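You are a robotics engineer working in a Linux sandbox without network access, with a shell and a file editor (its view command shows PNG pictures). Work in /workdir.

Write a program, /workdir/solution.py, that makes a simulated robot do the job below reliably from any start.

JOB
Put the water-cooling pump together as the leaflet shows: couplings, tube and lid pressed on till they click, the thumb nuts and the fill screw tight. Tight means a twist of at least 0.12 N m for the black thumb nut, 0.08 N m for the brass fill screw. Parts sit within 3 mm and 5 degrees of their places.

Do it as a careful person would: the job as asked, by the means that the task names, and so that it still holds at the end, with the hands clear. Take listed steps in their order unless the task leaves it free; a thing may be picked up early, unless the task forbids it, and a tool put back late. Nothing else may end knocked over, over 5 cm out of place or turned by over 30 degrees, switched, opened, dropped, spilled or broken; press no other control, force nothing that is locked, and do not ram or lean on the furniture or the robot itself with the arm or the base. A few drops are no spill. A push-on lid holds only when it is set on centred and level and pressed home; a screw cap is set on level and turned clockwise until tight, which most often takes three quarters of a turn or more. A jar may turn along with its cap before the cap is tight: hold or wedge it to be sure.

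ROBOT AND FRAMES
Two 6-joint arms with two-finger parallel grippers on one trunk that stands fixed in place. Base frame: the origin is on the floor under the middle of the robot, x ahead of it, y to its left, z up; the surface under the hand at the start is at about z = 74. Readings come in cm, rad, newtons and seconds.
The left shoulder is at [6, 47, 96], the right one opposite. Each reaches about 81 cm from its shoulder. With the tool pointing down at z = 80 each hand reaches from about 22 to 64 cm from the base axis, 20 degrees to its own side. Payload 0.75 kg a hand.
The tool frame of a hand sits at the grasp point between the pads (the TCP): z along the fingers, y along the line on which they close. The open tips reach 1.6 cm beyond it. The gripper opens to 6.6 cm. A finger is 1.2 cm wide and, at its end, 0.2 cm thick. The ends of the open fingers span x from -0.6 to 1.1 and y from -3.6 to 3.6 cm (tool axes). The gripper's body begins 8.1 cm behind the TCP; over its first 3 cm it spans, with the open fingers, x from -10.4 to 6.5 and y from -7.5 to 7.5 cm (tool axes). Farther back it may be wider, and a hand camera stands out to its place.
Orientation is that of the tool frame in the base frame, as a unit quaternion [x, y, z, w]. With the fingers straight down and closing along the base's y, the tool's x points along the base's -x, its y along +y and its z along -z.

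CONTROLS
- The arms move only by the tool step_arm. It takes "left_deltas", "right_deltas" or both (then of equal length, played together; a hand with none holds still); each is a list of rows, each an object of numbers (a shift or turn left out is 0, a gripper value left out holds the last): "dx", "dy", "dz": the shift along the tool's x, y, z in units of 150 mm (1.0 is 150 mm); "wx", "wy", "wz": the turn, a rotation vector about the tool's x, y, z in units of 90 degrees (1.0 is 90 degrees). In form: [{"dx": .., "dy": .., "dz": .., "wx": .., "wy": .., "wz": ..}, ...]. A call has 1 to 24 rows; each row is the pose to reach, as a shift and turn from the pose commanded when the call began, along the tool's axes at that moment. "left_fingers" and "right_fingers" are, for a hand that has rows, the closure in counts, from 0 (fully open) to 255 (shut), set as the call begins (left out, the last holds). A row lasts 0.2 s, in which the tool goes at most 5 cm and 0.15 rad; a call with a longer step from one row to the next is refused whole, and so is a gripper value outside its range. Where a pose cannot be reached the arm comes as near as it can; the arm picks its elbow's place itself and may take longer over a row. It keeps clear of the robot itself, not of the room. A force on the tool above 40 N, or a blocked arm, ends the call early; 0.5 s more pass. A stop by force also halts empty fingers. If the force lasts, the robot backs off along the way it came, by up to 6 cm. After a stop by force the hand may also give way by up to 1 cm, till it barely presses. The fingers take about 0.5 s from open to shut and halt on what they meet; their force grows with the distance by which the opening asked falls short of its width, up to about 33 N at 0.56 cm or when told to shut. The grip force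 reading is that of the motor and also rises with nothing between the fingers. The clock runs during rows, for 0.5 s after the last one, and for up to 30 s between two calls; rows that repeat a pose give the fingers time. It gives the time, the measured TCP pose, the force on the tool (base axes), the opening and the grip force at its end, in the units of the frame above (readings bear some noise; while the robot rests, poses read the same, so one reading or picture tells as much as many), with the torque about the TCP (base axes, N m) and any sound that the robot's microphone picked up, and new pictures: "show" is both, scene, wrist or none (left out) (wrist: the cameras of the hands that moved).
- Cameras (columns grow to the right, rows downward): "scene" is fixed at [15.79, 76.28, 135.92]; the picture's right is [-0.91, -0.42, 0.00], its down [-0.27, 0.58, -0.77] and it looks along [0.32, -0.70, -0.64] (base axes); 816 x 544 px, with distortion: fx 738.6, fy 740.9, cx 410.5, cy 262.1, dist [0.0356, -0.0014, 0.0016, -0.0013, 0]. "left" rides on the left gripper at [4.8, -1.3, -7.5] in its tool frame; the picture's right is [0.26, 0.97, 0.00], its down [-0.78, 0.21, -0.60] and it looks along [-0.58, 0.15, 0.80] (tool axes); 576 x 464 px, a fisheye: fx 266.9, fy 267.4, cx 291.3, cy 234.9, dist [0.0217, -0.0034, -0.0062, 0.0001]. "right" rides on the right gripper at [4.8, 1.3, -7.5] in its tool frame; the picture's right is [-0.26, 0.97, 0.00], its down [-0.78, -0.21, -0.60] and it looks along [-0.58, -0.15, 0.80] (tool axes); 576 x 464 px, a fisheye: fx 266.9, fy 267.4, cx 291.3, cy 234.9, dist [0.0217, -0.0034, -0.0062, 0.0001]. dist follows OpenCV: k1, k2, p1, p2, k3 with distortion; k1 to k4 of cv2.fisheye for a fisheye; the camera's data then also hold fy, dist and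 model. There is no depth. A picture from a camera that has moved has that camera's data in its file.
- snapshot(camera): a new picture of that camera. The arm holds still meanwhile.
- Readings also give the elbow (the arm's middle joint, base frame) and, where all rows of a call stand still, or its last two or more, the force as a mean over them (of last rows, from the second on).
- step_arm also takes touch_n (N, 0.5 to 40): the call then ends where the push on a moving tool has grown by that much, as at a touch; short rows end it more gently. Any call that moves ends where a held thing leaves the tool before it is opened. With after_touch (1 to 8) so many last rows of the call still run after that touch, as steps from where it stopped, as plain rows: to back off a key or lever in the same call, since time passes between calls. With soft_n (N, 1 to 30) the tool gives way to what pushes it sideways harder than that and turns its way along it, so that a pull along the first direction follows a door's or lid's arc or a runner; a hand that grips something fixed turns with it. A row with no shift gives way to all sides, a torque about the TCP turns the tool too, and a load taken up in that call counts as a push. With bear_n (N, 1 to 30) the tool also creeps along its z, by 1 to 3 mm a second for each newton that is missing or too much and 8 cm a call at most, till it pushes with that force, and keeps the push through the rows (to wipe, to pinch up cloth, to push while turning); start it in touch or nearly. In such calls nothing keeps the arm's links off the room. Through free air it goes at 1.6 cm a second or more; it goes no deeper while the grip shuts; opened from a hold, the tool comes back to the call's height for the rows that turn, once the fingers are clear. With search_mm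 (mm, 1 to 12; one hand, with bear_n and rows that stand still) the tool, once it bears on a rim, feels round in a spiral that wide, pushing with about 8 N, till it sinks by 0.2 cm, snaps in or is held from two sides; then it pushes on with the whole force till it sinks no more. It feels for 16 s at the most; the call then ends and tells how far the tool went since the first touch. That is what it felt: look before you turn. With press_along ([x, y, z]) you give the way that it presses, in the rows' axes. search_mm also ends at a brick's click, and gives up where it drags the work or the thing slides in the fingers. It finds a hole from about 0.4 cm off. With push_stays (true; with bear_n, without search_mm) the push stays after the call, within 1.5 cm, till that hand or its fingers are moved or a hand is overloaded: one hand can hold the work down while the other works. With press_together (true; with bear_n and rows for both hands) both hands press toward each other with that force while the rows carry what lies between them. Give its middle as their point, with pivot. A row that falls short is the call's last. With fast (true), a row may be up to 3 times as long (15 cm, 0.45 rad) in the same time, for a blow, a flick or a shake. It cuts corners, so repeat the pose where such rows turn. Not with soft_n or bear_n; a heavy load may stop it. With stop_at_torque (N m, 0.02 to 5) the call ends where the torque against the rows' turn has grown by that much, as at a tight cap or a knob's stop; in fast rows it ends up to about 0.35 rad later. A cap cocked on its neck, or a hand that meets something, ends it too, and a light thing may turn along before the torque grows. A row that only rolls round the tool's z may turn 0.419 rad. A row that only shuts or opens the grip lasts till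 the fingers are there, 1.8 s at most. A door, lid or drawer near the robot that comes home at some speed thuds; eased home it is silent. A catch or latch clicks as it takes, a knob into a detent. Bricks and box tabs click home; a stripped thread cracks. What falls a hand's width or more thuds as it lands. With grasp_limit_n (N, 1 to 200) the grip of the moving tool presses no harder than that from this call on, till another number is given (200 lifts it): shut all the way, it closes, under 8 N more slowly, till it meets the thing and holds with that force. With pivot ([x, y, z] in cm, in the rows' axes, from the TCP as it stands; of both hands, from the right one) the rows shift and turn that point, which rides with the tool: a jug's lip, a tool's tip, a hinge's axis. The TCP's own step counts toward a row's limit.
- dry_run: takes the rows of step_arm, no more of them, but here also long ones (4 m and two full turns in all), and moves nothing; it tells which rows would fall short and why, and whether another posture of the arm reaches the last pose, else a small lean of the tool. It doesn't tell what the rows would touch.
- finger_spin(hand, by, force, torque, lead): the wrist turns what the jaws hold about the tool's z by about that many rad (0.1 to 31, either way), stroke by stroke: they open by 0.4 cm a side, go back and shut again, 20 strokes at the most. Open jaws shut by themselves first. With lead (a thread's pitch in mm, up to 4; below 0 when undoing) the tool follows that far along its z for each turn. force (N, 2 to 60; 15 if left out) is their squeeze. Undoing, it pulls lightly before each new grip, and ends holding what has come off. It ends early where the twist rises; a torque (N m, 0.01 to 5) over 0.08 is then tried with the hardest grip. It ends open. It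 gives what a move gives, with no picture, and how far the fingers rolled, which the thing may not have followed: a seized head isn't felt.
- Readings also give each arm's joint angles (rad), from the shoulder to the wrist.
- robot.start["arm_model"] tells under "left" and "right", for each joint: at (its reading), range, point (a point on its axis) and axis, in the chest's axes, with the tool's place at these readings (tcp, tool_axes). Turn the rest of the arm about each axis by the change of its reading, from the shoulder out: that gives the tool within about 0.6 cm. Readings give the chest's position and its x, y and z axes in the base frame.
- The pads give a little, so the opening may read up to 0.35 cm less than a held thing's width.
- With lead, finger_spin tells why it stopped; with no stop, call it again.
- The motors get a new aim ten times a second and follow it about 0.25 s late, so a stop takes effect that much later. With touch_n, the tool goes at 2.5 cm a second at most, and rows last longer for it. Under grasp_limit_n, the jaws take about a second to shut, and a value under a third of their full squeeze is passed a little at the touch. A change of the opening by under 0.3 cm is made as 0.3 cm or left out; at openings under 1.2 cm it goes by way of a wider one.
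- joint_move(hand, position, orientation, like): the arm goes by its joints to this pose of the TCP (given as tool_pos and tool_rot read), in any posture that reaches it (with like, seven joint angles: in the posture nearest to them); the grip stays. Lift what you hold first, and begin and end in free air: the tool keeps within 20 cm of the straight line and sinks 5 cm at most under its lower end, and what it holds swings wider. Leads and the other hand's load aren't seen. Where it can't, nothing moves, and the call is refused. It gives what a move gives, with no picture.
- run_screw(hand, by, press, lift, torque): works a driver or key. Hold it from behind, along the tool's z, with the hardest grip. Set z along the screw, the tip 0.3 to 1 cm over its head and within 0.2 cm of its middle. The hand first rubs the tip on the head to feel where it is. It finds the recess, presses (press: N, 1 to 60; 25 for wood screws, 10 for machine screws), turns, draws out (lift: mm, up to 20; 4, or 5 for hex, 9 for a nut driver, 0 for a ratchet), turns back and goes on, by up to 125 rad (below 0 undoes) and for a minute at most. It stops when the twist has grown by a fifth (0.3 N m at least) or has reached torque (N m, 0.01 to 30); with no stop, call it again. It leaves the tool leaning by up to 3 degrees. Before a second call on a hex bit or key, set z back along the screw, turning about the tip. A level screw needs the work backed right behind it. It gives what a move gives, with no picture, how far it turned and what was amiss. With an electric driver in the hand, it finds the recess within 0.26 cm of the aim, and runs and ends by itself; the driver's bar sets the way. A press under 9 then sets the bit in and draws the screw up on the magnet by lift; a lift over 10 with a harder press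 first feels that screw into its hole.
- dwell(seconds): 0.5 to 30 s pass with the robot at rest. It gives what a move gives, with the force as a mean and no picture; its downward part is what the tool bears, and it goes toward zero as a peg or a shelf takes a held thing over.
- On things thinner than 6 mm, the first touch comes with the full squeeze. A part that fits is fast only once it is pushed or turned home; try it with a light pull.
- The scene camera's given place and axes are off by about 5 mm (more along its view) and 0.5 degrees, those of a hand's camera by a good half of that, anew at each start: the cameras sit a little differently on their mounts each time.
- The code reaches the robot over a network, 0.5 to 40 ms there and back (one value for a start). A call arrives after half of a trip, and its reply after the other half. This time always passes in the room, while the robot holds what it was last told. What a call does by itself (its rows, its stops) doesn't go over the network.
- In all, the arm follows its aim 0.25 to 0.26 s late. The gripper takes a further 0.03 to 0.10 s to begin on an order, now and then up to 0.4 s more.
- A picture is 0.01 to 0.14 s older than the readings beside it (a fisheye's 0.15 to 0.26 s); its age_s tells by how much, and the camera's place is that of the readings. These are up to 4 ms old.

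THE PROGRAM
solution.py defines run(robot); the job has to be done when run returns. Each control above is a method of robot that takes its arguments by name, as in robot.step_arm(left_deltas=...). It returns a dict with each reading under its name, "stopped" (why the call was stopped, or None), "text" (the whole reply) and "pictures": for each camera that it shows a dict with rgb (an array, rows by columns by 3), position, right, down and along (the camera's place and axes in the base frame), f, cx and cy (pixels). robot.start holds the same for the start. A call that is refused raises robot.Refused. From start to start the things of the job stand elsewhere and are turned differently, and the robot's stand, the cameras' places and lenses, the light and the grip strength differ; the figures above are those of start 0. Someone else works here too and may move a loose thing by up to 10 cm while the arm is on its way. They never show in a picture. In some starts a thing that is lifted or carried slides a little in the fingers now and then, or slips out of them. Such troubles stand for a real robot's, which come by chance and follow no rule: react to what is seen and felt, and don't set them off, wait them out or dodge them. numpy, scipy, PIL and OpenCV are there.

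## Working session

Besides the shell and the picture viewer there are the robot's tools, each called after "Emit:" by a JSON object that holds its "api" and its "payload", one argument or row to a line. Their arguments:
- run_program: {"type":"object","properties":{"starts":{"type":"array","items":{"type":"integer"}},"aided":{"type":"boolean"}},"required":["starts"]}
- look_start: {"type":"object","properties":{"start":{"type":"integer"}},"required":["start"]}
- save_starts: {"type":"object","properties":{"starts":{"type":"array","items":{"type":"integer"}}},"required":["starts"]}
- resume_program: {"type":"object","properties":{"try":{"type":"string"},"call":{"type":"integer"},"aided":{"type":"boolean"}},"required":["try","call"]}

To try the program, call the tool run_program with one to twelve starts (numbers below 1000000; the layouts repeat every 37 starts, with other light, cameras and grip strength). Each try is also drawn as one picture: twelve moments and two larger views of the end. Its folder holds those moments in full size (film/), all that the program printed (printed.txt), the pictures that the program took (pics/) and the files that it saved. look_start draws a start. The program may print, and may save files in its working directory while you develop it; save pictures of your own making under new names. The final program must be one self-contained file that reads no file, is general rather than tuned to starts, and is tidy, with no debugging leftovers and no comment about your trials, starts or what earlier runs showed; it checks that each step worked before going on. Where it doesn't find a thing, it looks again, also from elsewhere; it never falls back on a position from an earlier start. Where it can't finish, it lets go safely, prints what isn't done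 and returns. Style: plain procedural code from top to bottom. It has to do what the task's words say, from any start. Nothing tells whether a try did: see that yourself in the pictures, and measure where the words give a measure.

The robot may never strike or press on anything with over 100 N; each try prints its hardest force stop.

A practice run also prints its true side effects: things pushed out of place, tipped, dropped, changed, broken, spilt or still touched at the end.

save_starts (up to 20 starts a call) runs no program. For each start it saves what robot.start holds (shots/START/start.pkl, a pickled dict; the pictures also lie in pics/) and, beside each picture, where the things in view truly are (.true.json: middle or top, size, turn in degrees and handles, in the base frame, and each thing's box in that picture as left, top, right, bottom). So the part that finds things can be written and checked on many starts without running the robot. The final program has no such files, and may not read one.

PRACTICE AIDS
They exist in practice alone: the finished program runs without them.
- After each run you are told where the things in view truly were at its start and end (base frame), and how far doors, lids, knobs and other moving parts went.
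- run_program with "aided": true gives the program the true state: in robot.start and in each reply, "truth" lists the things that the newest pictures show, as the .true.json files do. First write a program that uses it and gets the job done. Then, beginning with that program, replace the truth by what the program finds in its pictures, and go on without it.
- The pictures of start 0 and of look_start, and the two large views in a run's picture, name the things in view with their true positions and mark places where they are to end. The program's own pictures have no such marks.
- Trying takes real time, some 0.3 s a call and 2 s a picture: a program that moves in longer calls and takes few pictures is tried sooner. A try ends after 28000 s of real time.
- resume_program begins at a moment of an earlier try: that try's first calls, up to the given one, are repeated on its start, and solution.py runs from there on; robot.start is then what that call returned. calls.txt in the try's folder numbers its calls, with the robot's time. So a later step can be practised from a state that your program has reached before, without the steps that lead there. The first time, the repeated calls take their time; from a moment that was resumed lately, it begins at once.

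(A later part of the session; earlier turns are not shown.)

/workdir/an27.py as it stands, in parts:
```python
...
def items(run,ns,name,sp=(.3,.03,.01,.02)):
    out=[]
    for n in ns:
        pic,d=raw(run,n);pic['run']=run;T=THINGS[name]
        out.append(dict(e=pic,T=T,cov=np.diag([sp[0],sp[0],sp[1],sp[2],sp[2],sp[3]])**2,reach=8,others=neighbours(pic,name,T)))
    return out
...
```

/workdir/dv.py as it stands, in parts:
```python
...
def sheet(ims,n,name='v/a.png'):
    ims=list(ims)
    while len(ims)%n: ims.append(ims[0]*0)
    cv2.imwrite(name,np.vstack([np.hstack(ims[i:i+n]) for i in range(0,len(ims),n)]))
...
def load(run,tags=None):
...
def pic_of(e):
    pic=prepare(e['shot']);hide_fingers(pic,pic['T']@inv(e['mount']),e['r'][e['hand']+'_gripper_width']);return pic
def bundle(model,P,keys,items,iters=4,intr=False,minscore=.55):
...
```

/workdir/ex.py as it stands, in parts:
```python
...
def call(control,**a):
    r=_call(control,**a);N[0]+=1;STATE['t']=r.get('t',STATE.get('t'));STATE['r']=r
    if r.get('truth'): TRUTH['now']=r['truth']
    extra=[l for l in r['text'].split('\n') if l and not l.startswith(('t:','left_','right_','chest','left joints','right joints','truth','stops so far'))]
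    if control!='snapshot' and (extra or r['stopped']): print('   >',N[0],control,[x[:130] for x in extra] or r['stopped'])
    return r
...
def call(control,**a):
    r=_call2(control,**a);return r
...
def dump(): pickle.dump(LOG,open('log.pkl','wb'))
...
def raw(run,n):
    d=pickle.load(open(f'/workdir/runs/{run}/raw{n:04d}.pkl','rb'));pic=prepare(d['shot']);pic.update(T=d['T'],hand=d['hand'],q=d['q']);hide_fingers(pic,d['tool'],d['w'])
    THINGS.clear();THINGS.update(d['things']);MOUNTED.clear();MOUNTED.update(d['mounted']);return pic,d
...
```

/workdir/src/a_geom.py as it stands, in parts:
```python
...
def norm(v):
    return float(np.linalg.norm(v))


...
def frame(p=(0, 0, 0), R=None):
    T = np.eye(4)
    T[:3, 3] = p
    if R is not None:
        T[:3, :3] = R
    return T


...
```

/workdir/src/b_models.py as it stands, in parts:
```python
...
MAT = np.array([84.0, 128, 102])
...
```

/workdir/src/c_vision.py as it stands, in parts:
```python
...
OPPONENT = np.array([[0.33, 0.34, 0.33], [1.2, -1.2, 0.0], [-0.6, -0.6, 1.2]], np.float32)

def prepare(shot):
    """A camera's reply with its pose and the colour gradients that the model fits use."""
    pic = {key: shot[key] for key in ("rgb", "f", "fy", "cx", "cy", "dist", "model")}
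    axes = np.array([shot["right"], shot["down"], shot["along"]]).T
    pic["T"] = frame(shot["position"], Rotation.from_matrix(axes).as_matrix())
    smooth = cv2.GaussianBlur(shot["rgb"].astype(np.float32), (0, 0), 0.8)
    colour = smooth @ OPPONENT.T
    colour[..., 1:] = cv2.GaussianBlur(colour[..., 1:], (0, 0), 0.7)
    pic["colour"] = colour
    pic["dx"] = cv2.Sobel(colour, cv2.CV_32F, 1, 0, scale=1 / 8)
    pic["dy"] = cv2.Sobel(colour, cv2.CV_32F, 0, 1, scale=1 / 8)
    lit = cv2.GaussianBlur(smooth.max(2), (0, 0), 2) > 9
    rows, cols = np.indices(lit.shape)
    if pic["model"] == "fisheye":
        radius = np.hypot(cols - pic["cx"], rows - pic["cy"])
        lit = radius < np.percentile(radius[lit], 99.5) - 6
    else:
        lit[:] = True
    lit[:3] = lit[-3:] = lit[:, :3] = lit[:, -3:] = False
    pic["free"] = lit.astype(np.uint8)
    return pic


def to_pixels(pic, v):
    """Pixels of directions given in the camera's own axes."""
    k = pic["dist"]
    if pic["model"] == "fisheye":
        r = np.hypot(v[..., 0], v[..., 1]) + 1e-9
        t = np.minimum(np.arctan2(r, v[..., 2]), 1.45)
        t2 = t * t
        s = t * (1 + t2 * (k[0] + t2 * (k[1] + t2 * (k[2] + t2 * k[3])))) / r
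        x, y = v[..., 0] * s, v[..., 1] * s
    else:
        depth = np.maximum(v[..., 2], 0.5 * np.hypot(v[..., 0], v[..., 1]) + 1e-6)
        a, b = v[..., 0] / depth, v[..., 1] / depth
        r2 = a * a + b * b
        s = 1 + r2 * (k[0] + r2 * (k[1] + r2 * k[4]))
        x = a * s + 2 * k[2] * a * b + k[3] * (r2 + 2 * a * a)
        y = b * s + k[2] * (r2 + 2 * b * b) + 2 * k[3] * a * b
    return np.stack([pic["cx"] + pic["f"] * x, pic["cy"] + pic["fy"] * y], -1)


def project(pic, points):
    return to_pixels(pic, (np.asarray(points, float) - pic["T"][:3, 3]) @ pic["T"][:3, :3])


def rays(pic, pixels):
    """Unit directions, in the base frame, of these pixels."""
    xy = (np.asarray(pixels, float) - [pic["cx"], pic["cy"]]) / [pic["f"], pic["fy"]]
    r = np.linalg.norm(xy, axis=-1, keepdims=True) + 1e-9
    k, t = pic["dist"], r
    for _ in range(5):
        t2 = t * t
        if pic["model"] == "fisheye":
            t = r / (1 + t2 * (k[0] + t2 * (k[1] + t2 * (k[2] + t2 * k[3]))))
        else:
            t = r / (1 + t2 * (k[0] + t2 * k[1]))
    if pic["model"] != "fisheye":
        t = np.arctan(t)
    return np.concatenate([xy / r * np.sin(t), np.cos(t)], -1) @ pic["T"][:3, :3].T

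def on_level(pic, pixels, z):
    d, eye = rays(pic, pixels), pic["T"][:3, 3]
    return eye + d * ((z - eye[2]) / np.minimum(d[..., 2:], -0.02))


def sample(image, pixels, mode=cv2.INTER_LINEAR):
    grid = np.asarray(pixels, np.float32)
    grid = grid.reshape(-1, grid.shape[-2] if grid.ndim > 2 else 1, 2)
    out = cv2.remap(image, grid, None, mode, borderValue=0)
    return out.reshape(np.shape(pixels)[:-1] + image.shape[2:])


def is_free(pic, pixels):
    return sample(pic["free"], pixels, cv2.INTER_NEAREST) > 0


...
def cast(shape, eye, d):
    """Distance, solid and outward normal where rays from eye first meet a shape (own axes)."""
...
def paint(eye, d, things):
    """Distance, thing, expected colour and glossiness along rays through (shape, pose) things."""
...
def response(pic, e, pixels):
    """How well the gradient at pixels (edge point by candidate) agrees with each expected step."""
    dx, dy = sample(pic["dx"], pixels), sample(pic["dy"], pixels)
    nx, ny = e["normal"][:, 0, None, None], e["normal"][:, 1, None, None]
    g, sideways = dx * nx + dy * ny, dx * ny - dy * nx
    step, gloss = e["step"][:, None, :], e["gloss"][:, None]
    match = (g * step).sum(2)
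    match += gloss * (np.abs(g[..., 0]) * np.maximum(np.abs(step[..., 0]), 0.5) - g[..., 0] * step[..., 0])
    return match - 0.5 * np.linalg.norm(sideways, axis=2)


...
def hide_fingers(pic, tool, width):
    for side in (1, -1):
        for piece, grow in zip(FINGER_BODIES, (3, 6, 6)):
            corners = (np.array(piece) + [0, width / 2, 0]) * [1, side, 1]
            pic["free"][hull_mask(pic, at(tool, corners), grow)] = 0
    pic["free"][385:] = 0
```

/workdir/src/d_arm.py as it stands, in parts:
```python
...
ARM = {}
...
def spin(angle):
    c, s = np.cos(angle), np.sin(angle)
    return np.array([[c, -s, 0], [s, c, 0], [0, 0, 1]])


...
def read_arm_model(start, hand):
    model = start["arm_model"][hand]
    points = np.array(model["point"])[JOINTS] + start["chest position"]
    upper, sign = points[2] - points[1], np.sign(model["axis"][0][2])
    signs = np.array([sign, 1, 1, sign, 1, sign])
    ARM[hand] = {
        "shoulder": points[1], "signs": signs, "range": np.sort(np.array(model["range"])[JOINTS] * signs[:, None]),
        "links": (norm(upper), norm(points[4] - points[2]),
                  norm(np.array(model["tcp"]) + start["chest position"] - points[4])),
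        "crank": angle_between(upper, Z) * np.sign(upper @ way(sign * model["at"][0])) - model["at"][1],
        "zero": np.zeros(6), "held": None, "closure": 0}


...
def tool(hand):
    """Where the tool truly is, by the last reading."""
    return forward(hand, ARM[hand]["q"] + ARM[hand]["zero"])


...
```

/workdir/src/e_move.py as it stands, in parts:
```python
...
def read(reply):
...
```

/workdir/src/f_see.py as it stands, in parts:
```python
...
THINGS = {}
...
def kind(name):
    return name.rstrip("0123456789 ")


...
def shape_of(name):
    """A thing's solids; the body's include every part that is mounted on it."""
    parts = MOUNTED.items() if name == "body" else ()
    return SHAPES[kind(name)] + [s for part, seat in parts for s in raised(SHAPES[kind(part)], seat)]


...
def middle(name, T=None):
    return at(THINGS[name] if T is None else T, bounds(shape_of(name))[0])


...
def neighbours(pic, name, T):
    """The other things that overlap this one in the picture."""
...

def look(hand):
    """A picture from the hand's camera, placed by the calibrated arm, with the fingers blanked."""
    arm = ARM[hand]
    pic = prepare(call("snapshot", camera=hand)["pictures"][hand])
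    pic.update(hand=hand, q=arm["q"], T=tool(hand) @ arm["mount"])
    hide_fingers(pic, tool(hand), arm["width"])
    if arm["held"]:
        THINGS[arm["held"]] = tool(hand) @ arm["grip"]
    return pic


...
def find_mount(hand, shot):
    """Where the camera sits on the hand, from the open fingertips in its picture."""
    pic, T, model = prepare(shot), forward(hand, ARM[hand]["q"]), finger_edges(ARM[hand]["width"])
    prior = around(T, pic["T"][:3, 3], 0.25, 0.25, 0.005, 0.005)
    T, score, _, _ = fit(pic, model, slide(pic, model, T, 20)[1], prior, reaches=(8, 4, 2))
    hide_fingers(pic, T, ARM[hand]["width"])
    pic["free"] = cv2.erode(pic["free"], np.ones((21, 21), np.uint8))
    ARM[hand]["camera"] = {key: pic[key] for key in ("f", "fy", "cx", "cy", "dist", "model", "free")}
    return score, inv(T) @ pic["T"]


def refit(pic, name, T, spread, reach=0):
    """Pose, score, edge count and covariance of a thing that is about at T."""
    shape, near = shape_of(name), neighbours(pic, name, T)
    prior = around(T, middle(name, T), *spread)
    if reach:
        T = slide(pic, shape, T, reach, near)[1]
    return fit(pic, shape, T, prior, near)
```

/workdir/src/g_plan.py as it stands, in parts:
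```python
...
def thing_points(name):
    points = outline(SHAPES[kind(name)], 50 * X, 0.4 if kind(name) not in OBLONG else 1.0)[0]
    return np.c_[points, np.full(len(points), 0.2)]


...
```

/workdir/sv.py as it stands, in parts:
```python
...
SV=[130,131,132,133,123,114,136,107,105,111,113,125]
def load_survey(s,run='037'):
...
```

```bash
cd /workdir; cat >> sv.py <<'E'
CAL=pickle.load(open('/workdir/svcal.pkl','rb')) if os.path.exists('/workdir/svcal.pkl') else {}
def gauge(s,D):
    A=np.array([D['truth'][n][:2,3] for n in ('body','top','fitting holder','seal holder','impeller','lid')]);B=np.array([CAL[s]['things'][n][:2,3] for n in ('body','top','fitting holder','seal holder','impeller','lid')])
    a,b=A-A.mean(0),B-B.mean(0);th=np.arctan2((a[:,0]*b[:,1]-a[:,1]*b[:,0]).sum(),(a*b).sum());R=spin(th)
    return frame(np.r_[B.mean(0),0]-R@np.r_[A.mean(0),0],R)
def cal_pics(s):
    D=load_survey(s);pics=[];G=gauge(s,D)
    for h in HANDS: ARM[h].update(zero=CAL[s]['zero'][h],mount=CAL[s]['mount'][h])
    THINGS.update({n:G@T for n,T in D['truth'].items()})
    for v,T in zip(D['views'],CAL[s]['T']):
        pic=prepare(v['shot']);pic.update(hand=v['hand'],q=v['q'],T=T);hide_fingers(pic,T@inv(ARM[v['hand']]['mount']),v['w']);pics.append(pic)
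    return D,pics
E
cat > an33.py <<'E'
from sv import *
import collections
ST=collections.defaultdict(list)
for s in SV:
    D,pics=cal_pics(s)
    for pic in pics:
        G=np.array([(x,y,74.) for x in range(32,56) for y in range(-25,28)]);u=project(pic,G);ok=is_free(pic,u)
        if ok.sum()<150: continue
        gain=np.array([100,140,117])/np.median(sample(pic['rgb'],u[ok]),0);im=cv2.GaussianBlur(pic['rgb'].astype(np.float32),(0,0),.8)*gain
        eye=pic['T'][:3,3]
        for n,T in THINGS.items():
            if norm(middle(n)-eye)>36 or not is_free(pic,project(pic,middle(n))[None])[0]: continue
            T,sc,k,_=refit(pic,n,T,(.4,.05,.01,.05),4)
            if sc<.5: continue
            u=project(pic,at(T,thing_points(n)[:,:3]));lo=np.maximum(u.min(0).astype(int)-2,0);hi=np.minimum(u.max(0).astype(int)+3,[576,464])
            px=np.stack(np.meshgrid(np.arange(lo[0],hi[0]),np.arange(lo[1],hi[1])),-1);d=rays(pic,px.reshape(-1,2));sh=shape_of(n)
            t,w,nr=cast(sh,at(inv(T),eye),d@T[:3,:3]);dep,own,_,_=paint(eye,d,[(sh,T)]+neighbours(pic,n,T));up=nr@T[2,:3]
            for look in {x['look'] for x in sh}:
                isl=np.array([x['look']==look for x in sh])[w]&(own==0)
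                for nm,m in (('up',up>.7),('side',up<.3)):
                    mk=cv2.erode((isl&m).reshape(px.shape[:2]).astype(np.uint8),np.ones((3,3),np.uint8))&pic['free'][lo[1]:hi[1],lo[0]:hi[0]]
                    c=im[lo[1]:hi[1],lo[0]:hi[0]][mk>0]
                    if len(c)>3: ST[(kind(n),look,nm)].append(c[np.random.choice(len(c),20)])
        u=project(pic,G);c=sample(im.astype(np.float32),u[ok]);ST[('mat','','')].append(c[np.random.choice(len(c),100)])
        for nm,y0 in (('tan',-48),('blue',60)):
            G2=np.array([(x,y0+k,74.) for x in range(30,56) for k in range(-2,3)]);u=project(pic,G2);ok2=is_free(pic,u)
            if ok2.sum()>20: c=sample(im.astype(np.float32),u[ok2]);ST[(nm,'','')].append(c[np.random.choice(len(c),20)])
ST={k:np.vstack(v) for k,v in ST.items()};pickle.dump(ST,open('colours.pkl','wb'))
for k in sorted(ST):
    c=ST[k]+8;lr=np.log(c[:,0]/c[:,1]);lb=np.log(c[:,2]/c[:,1]);f=lambda x:np.percentile(x,[5,50,95])
    print(f'{str(k):36s}',len(c),np.median(c-8,0).round(),'g',f(c[:,1]-8).round(),'lr',f(lr),'lb',f(lb))
E
python3 an33.py
```

```text
('blue', '', '')                     1240 [109. 153. 174.] g [115. 153. 177.] lr [-0.36 -0.32 -0.29] lb [0.1  0.12 0.17]
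('body', 'black', 'side')            1140 [35. 39. 37.] g [22. 39. 80.] lr [-0.15 -0.08 -0.02] lb [-0.1  -0.05 -0.  ]
('body', 'black', 'up')              1340 [54. 55. 56.] g [29. 55. 82.] lr [-0.04 -0.    0.02] lb [-0.01  0.02  0.05]
('body', 'bright', 'side')           780 [35. 35. 35.] g [26. 35. 57.] lr [-0.06 -0.01  0.02] lb [-0.06 -0.01  0.03]
('body', 'bright', 'up')             1180 [157. 157. 155.] g [110. 157. 244.] lr [-0.04 -0.    0.02] lb [-0.04 -0.01  0.03]
('body', 'chrome', 'side')           1340 [53. 66. 57.] g [ 24.  66. 154.] lr [-0.3  -0.11  0.  ] lb [-0.18 -0.08  0.01]
('body', 'chrome', 'up')             1020 [157. 159. 154.] g [116. 159. 243.] lr [-0.08 -0.01  0.02] lb [-0.08 -0.03  0.02]
('body', 'steel', 'up')              1340 [149. 149. 148.] g [ 87. 149. 262.] lr [-0.04 -0.    0.02] lb [-0.05 -0.01  0.03]
('coupling', 'chrome', 'side')       1660 [60. 82. 69.] g [ 55.  82. 115.] lr [-0.39 -0.3  -0.11] lb [-0.21 -0.17 -0.08]
('coupling', 'chrome', 'up')         2360 [152. 155. 152.] g [104. 155. 226.] lr [-0.1  -0.02  0.02] lb [-0.08 -0.02  0.02]
('coupling', 'hole', 'side')         120 [20. 32. 26.] g [20. 32. 50.] lr [-0.51 -0.41 -0.25] lb [-0.27 -0.21 -0.13]
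('fitting holder', 'pink', 'side')   1640 [82. 49. 55.] g [27. 49. 70.] lr [0.37 0.45 0.56] lb [0.07 0.1  0.15]
('fitting holder', 'pink', 'up')     1640 [175. 128. 139.] g [ 96. 128. 148.] lr [0.24 0.31 0.34] lb [0.04 0.08 0.1 ]
('impeller', 'black', 'side')        860 [22. 26. 19.] g [14. 26. 40.] lr [-0.33 -0.12  0.12] lb [-0.34 -0.22 -0.12]
('impeller', 'brown', 'up')          1440 [79. 43. 14.] g [19. 43. 66.] lr [0.34 0.57 0.81] lb [-1.33 -0.82 -0.25]
('impeller', 'orange', 'side')       1200 [80. 46. 16.] g [24. 46. 72.] lr [0.34 0.5  0.66] lb [-1.18 -0.81 -0.52]
('impeller', 'orange', 'up')         1440 [202. 129.  64.] g [109. 129. 145.] lr [0.32 0.43 0.49] lb [-0.85 -0.64 -0.41]
('lid', 'black', 'side')             1420 [19. 27. 22.] g [ 7. 27. 43.] lr [-0.33 -0.23 -0.08] lb [-0.19 -0.13 -0.02]
('lid', 'black', 'up')               1440 [56. 57. 58.] g [43. 57. 76.] lr [-0.07 -0.01  0.02] lb [-0.04  0.01  0.04]
('mat', '', '')                      24000 [100. 140. 117.] g [ 51. 140. 160.] lr [-0.37 -0.32  0.29] lb [-0.2  -0.17  0.06]
('nut', 'black', 'side')             5280 [14. 25. 20.] g [14. 25. 48.] lr [-0.55 -0.4  -0.29] lb [-0.25 -0.18 -0.09]
('nut', 'black', 'up')               5660 [38. 41. 43.] g [26. 41. 66.] lr [-0.23 -0.06 -0.  ] lb [-0.09  0.05  0.1 ]
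('ring', 'red', 'side')              80 [106.  41.  41.] g [28. 41. 56.] lr [0.72 0.88 0.99] lb [-0.11 -0.02  0.04]
('ring', 'red', 'up')                1840 [154.  65.  61.] g [53. 65. 74.] lr [0.7  0.8  0.89] lb [-0.09 -0.05  0.  ]
('screw', 'brass', 'side')           1100 [71. 78. 29.] g [58. 78. 94.] lr [-0.19 -0.09  0.23] lb [-1.07 -0.84 -0.58]
('screw', 'brass', 'up')             1260 [166. 136.  57.] g [ 75. 136. 206.] lr [0.09 0.19 0.23] lb [-0.86 -0.79 -0.59]
('seal holder', 'pink', 'side')      1460 [88. 55. 61.] g [34. 55. 89.] lr [0.16 0.41 0.59] lb [-0.01  0.08  0.12]
('seal holder', 'pink', 'up')        1820 [155. 110. 120.] g [ 71. 110. 136.] lr [0.26 0.32 0.38] lb [0.05 0.08 0.11]
('strainer', 'blue', 'side')         1080 [25. 49. 69.] g [33. 49. 69.] lr [-0.69 -0.56 -0.42] lb [0.13 0.35 0.49]
('strainer', 'blue', 'up')           1200 [ 62. 106. 173.] g [ 83. 106. 126.] lr [-0.56 -0.47 -0.37] lb [0.38 0.47 0.53]
('strainer', 'mesh', 'side')         1280 [50. 71. 77.] g [53. 71. 87.] lr [-0.41 -0.32 -0.2 ] lb [-0.09  0.08  0.3 ]
('tan', '', '')                      1820 [169. 157. 134.] g [ 74. 157. 183.] lr [0.02 0.07 0.34] lb [-0.22 -0.16  0.09]
('top', 'hole', 'up')                1140 [60. 61. 59.] g [ 37.  61. 107.] lr [-0.05 -0.01  0.01] lb [-0.09 -0.04 -0.01]
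('top', 'pit', 'up')                 1260 [88. 89. 87.] g [ 60.  89. 124.] lr [-0.03 -0.01  0.02] lb [-0.06 -0.02  0.  ]
('top', 'white', 'side')             1140 [ 95. 107.  98.] g [ 77. 107. 140.] lr [-0.16 -0.11 -0.06] lb [-0.13 -0.09 -0.05]
('top', 'white', 'up')               1260 [203. 204. 201.] g [164. 204. 225.] lr [-0.04 -0.    0.02] lb [-0.04 -0.01  0.  ]
('tube', 'black', 'side')            820 [31. 39. 33.] g [23. 39. 59.] lr [-0.32 -0.2   0.04] lb [-0.19 -0.14 -0.06]
('tube', 'black', 'up')              1120 [50. 51. 51.] g [28. 51. 75.] lr [-0.08 -0.02  0.02] lb [-0.05  0.01  0.04]
('tube', 'clear', 'side')            820 [ 90. 118. 106.] g [ 93. 118. 138.] lr [-0.34 -0.26 -0.16] lb [-0.16 -0.11 -0.04]
('tube', 'clear', 'up')              1160 [119. 142. 136.] g [104. 142. 170.] lr [-0.23 -0.14 -0.07] lb [-0.09 -0.02  0.01]
```

```bash
cd /workdir; cp -r src src_v1; cat > an34.py <<'E'
from dv import *
R=[]
for s in list(range(39))+[74]:
    d=pickle.load(open(f'shots/{s}/start.pkl','rb'))
    for h in HANDS:
        c=d['pictures'][h]['rgb'][:385:3,::3].reshape(-1,3).astype(float)+8;lr=np.log(c[:,0]/c[:,1]);lb=np.log(c[:,2]/c[:,1])
        m=(lr<-.12)&(lb<-.02)&(c[:,1]>70)
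        R.append([s,m.mean(),np.median(c[m,1]),np.median(lr[m]),np.median(lb[m])])
R=np.array(R);print(R.min(0),R.max(0),R.mean(0),R.std(0));print(R[R[:,0]==19])
E
python3 an34.py
```

```text
[  0.     0.03 118.    -0.45  -0.29] [ 74.     0.42 196.    -0.14  -0.09] [ 20.38   0.32 147.95  -0.34  -0.18] [14.04  0.07 15.12  0.05  0.04]
[[ 19.     0.4  149.    -0.26  -0.24]
 [ 19.     0.31 122.    -0.29  -0.22]]
```

```bash
cd /workdir; cat >> an34.py <<'E'
print(R[np.argsort(R[:,3])[-4:]],R[np.argsort(R[:,1])[:4]])
ims=[]
for s in R[np.argsort(R[:,3])[-2:],0].astype(int):
    d=pickle.load(open(f'shots/{s}/start.pkl','rb'))
    ims+=[cv2.resize(d['pictures'][h]['rgb'][:400,:,::-1],None,fx=.6,fy=.6) for h in HANDS]
sheet(ims,4)
E
python3 an34.py | tail -9
```

```text
[[ 19.     0.4  149.    -0.26  -0.24]
 [ 19.     0.31 122.    -0.29  -0.22]]
[[ 19.     0.4  149.    -0.26  -0.24]
 [ 33.     0.19 158.    -0.26  -0.23]
 [ 18.     0.38 168.    -0.17  -0.29]
 [ 22.     0.33 196.    -0.14  -0.27]] [[ 10.     0.03 148.    -0.37  -0.14]
 [ 32.     0.05 145.    -0.32  -0.19]
 [ 33.     0.19 158.    -0.26  -0.23]
 [ 38.     0.21 150.    -0.34  -0.16]]
```

View /workdir/v/a.png

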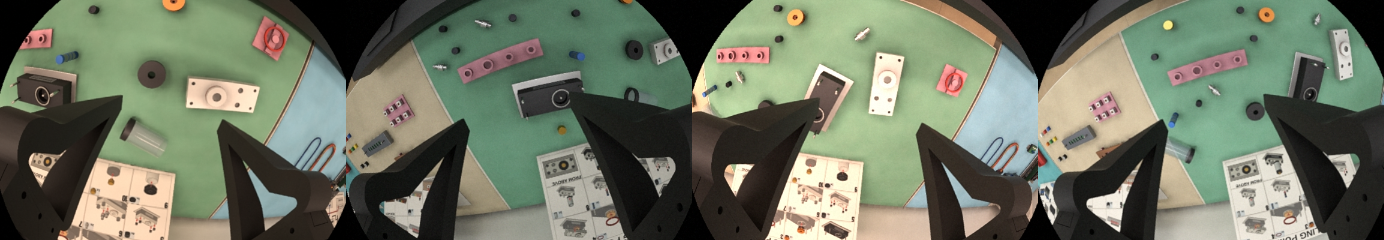

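```bash
cd /workdir; python3 - <<'E'
import re
p='src/b_models.py';s=open(p).read()
a=s.index('MAT = ');b=s.index('def box')
s=s[:a]+'''MAT = np.array([100.0, 140, 117])
# Colour facing up, colour facing sideways, and how much of the brightness is mere reflection.
LOOKS = {
    "black": (52, 53, 55, 22, 29, 25, 0),
    "hole": (32, 33, 33, 28, 31, 30, 0),
    "pit": (88, 89, 87, 88, 89, 87, 0),
    "white": (203, 204, 201, 125, 137, 128, 0),
    "steel": (175, 175, 175, 100, 140, 117, 0.5),
    "bright": (175, 175, 175, 45, 45, 45, 0),
    "chrome": (160, 161, 160, 105, 130, 115, 1),
    "brass": (175, 140, 58, 80, 86, 31, 0.6),
    "orange": (202, 129, 64, 100, 60, 19, 0),
    "brown": (79, 43, 14, 79, 43, 14, 0),
    "red": (158, 58, 54, 106, 38, 37, 0),
    "blue": (62, 104, 173, 30, 58, 95, 0),
    "mesh": (66, 88, 88, 58, 79, 80, 0),
    "clear": (130, 150, 148, 106, 136, 123, 0.3),
    "pink": (168, 120, 131, 95, 60, 67, 0),
}


'''+s[b:]
open(p,'w').write(s)
p='src/c_vision.py';s=open(p).read()
a=s.index('def prepare');b=s.index('def to_pixels')
s=s[:a]+'''def hues(rgb):
    """Brightness, and the logarithms of red and of blue against green."""
    level = np.log(rgb.astype(np.float32) + 8)
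    return rgb[..., 1], level[..., 0] - level[..., 1], level[..., 2] - level[..., 1]


def balance(rgb):
    """The gains that give the green mat its usual colour, or None where too little of it shows."""
    coarse = rgb[:385:3, ::3]
    light, red, blue = hues(coarse)
    green = (red + blue < -0.33) & (np.abs(red - blue + 0.15) < 0.4) & (light > 70)
    return MAT / np.median(coarse[green], 0) if green.sum() > 600 else None


def prepare(shot, gain):
    """A camera's reply with its pose, its balanced colours and their gradients."""
    pic = {key: shot[key] for key in ("f", "fy", "cx", "cy", "dist")}
    axes = np.array([shot["right"], shot["down"], shot["along"]]).T
    pic["T"] = frame(shot["position"], Rotation.from_matrix(axes).as_matrix())
    raw = cv2.GaussianBlur(shot["rgb"][:390].astype(np.float32), (0, 0), 0.8)
    smooth = raw * gain.astype(np.float32)
    glare = np.clip((raw.min(2, keepdims=True) - 200) / 30, 0, 1) * (raw.max(2, keepdims=True) > 248)
    smooth += glare * (smooth.max(2, keepdims=True) - smooth)
    pic["rgb"] = np.clip(smooth, 0, 255).astype(np.uint8)
    colour = smooth @ OPPONENT.T
    colour[..., 1:] = cv2.GaussianBlur(colour[..., 1:], (0, 0), 0.7)
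    pic["dx"] = cv2.Sobel(colour, cv2.CV_32F, 1, 0, scale=8).astype(np.int16)
    pic["dy"] = cv2.Sobel(colour, cv2.CV_32F, 0, 1, scale=8).astype(np.int16)
    rows, cols = np.indices(raw.shape[:2])
    radius = np.hypot(cols - pic["cx"], rows - pic["cy"])
    lit = radius < np.percentile(radius[cv2.GaussianBlur(raw.max(2), (0, 0), 2) > 9], 99.5) - 6
    lit[:3] = lit[385:] = lit[:, :3] = lit[:, -3:] = False
    pic["free"] = lit.astype(np.uint8)
    return pic


'''+s[b:]
a=s.index('def to_pixels');b=s.index('def project')
s=s[:a]+'''def fisheye(k, angle):
    """How much the lens stretches an angle from its axis."""
    t = angle * angle
    return 1 + t * (k[0] + t * (k[1] + t * (k[2] + t * k[3])))


'''+s[b:]
a=s.index('def project');b=s.index('def on_level')
s=s[:a]+'''def project(pic, points):
    v = (np.asarray(points, float) - pic["T"][:3, 3]) @ pic["T"][:3, :3]
    r = np.hypot(v[..., 0], v[..., 1]) + 1e-9
    angle = np.minimum(np.arctan2(r, v[..., 2]), 1.45)
    return v[..., :2] * (angle * fisheye(pic["dist"], angle) / r)[..., None] * [pic["f"], pic["fy"]] + [pic["cx"], pic["cy"]]


def rays(pic, pixels):
    """Unit directions, in the base frame, of these pixels."""
    xy = (np.asarray(pixels, float) - [pic["cx"], pic["cy"]]) / [pic["f"], pic["fy"]]
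    angle = r = np.linalg.norm(xy, axis=-1, keepdims=True) + 1e-9
    for _ in range(5):
        angle = r / fisheye(pic["dist"], angle)
    return np.concatenate([xy / r * np.sin(angle), np.cos(angle)], -1) @ pic["T"][:3, :3].T


'''+s[b:]
s=s.replace('''dx, dy = sample(pic["dx"], pixels), sample(pic["dy"], pixels)''','''dx, dy = sample(pic["dx"], pixels) / np.float32(64), sample(pic["dy"], pixels) / np.float32(64)''')
s=s.replace('''    pic["free"][385:] = 0\n''','')
open(p,'w').write(s)
p='src/f_see.py';s=open(p).read()
s=s.replace('''def look(hand):
    """A picture from the hand's camera, placed by the calibrated arm, with the fingers blanked."""
    arm = ARM[hand]
    pic = prepare(call("snapshot", camera=hand)["pictures"][hand])
    pic.update(hand=hand, q=arm["q"], T=tool(hand) @ arm["mount"])
''','''def develop(hand, shot):
    gain = balance(shot["rgb"])
    if gain is not None:
        ARM[hand]["gain"] = gain
    return prepare(shot, ARM[hand]["gain"])


def look(hand):
    """A picture from the hand's camera, placed by the calibrated arm, with the fingers blanked."""
    arm = ARM[hand]
    pic = develop(hand, call("snapshot", camera=hand)["pictures"][hand])
    pic.update(hand=hand, q=arm["q"], T=tool(hand) @ arm["mount"])
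''')
s=s.replace('pic, T, model = prepare(shot), forward','pic, T, model = develop(hand, shot), forward').replace('"dist", "model", "free")','"dist", "free")')
open(p,'w').write(s)
p='src/d_arm.py';s=open(p).read()
s=s.replace('"zero": np.zeros(6), "held": None, "closure": 0}','"zero": np.zeros(6), "held": None, "gain": np.ones(3)}')
open(p,'w').write(s)
for p in ('sv.py','ex.py','dv.py'):
    s=open(p).read()
    s=s.replace("pic=prepare(v['shot'])","pic=develop(v['hand'],v['shot'])").replace("pic=prepare(d['shot'])","pic=develop(d['hand'],d['shot'])").replace("pic=prepare(e['shot'])","pic=develop(e['hand'],e['shot'])")
    open(p,'w').write(s)
E
cat > an35.py <<'E'
from sv import *
import collections
ST=collections.defaultdict(list)
for s in SV:
    D,pics=cal_pics(s)
    for pic in pics:
        eye=pic['T'][:3,3]
        for n,T in THINGS.items():
            if norm(middle(n)-eye)>42 or not is_free(pic,project(pic,middle(n))[None])[0]: continue
            T2,sc,k,_=refit(pic,n,T,(.4,.1,.01,.05),4)
            ST[kind(n)].append((sc,k,norm(middle(n)-eye),norm(gap(T,T2)[:2])))
for k,v in ST.items():
    v=np.array(v);print(f'{k:16s}',len(v),np.percentile(v[:,0],[2,10,25,50,90]),np.percentile(v[:,1],[10,50]),np.percentile(v[:,3],[50,90]),'far',np.percentile(v[v[:,2]>34,0],[10,50]))
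E
python3 an35.py
```

```text
body             77 [0.81 0.86 0.9  0.93 0.96] [320. 453.] [0.08 0.19] far [0.82 0.88]
ring             96 [0.89 0.94 0.96 0.97 0.98] [ 83.  126.5] [0.1  0.19] far [0.89 0.93]
seal holder      96 [0.81 0.85 0.87 0.9  0.95] [ 96.  133.5] [0.1  0.21] far [0.85 0.89]
nut              349 [0.75 0.9  0.91 0.94 0.97] [20. 26.] [0.15 0.29] far [0.88 0.92]
top              79 [0.83 0.86 0.9  0.92 0.96] [177.2 246. ] [0.09 0.18] far [0.86 0.93]
lid              86 [0.73 0.77 0.86 0.91 0.98] [51.5 76.5] [0.11 0.24] far [0.83 0.92]
impeller         88 [0.91 0.94 0.98 0.99 1.  ] [51.7 68. ] [0.11 0.2 ] far [0.92 0.98]
strainer         80 [0.75 0.81 0.91 0.94 0.97] [42.9 65. ] [0.14 0.3 ] far [0.91 0.93]
coupling         157 [0.46 0.53 0.59 0.66 0.76] [39.6 53. ] [0.17 0.47] far [0.58 0.68]
fitting holder   97 [0.92 0.94 0.96 0.97 0.99] [161.6 236. ] [0.11 0.22] far [0.94 0.96]
tube             71 [0.52 0.63 0.67 0.72 0.86] [105. 152.] [0.15 0.25] far [0.64 0.73]
screw            74 [0.78 0.87 0.93 0.96 1.  ] [25.3 34. ] [0.15 0.31] far [0.86 0.94]
```

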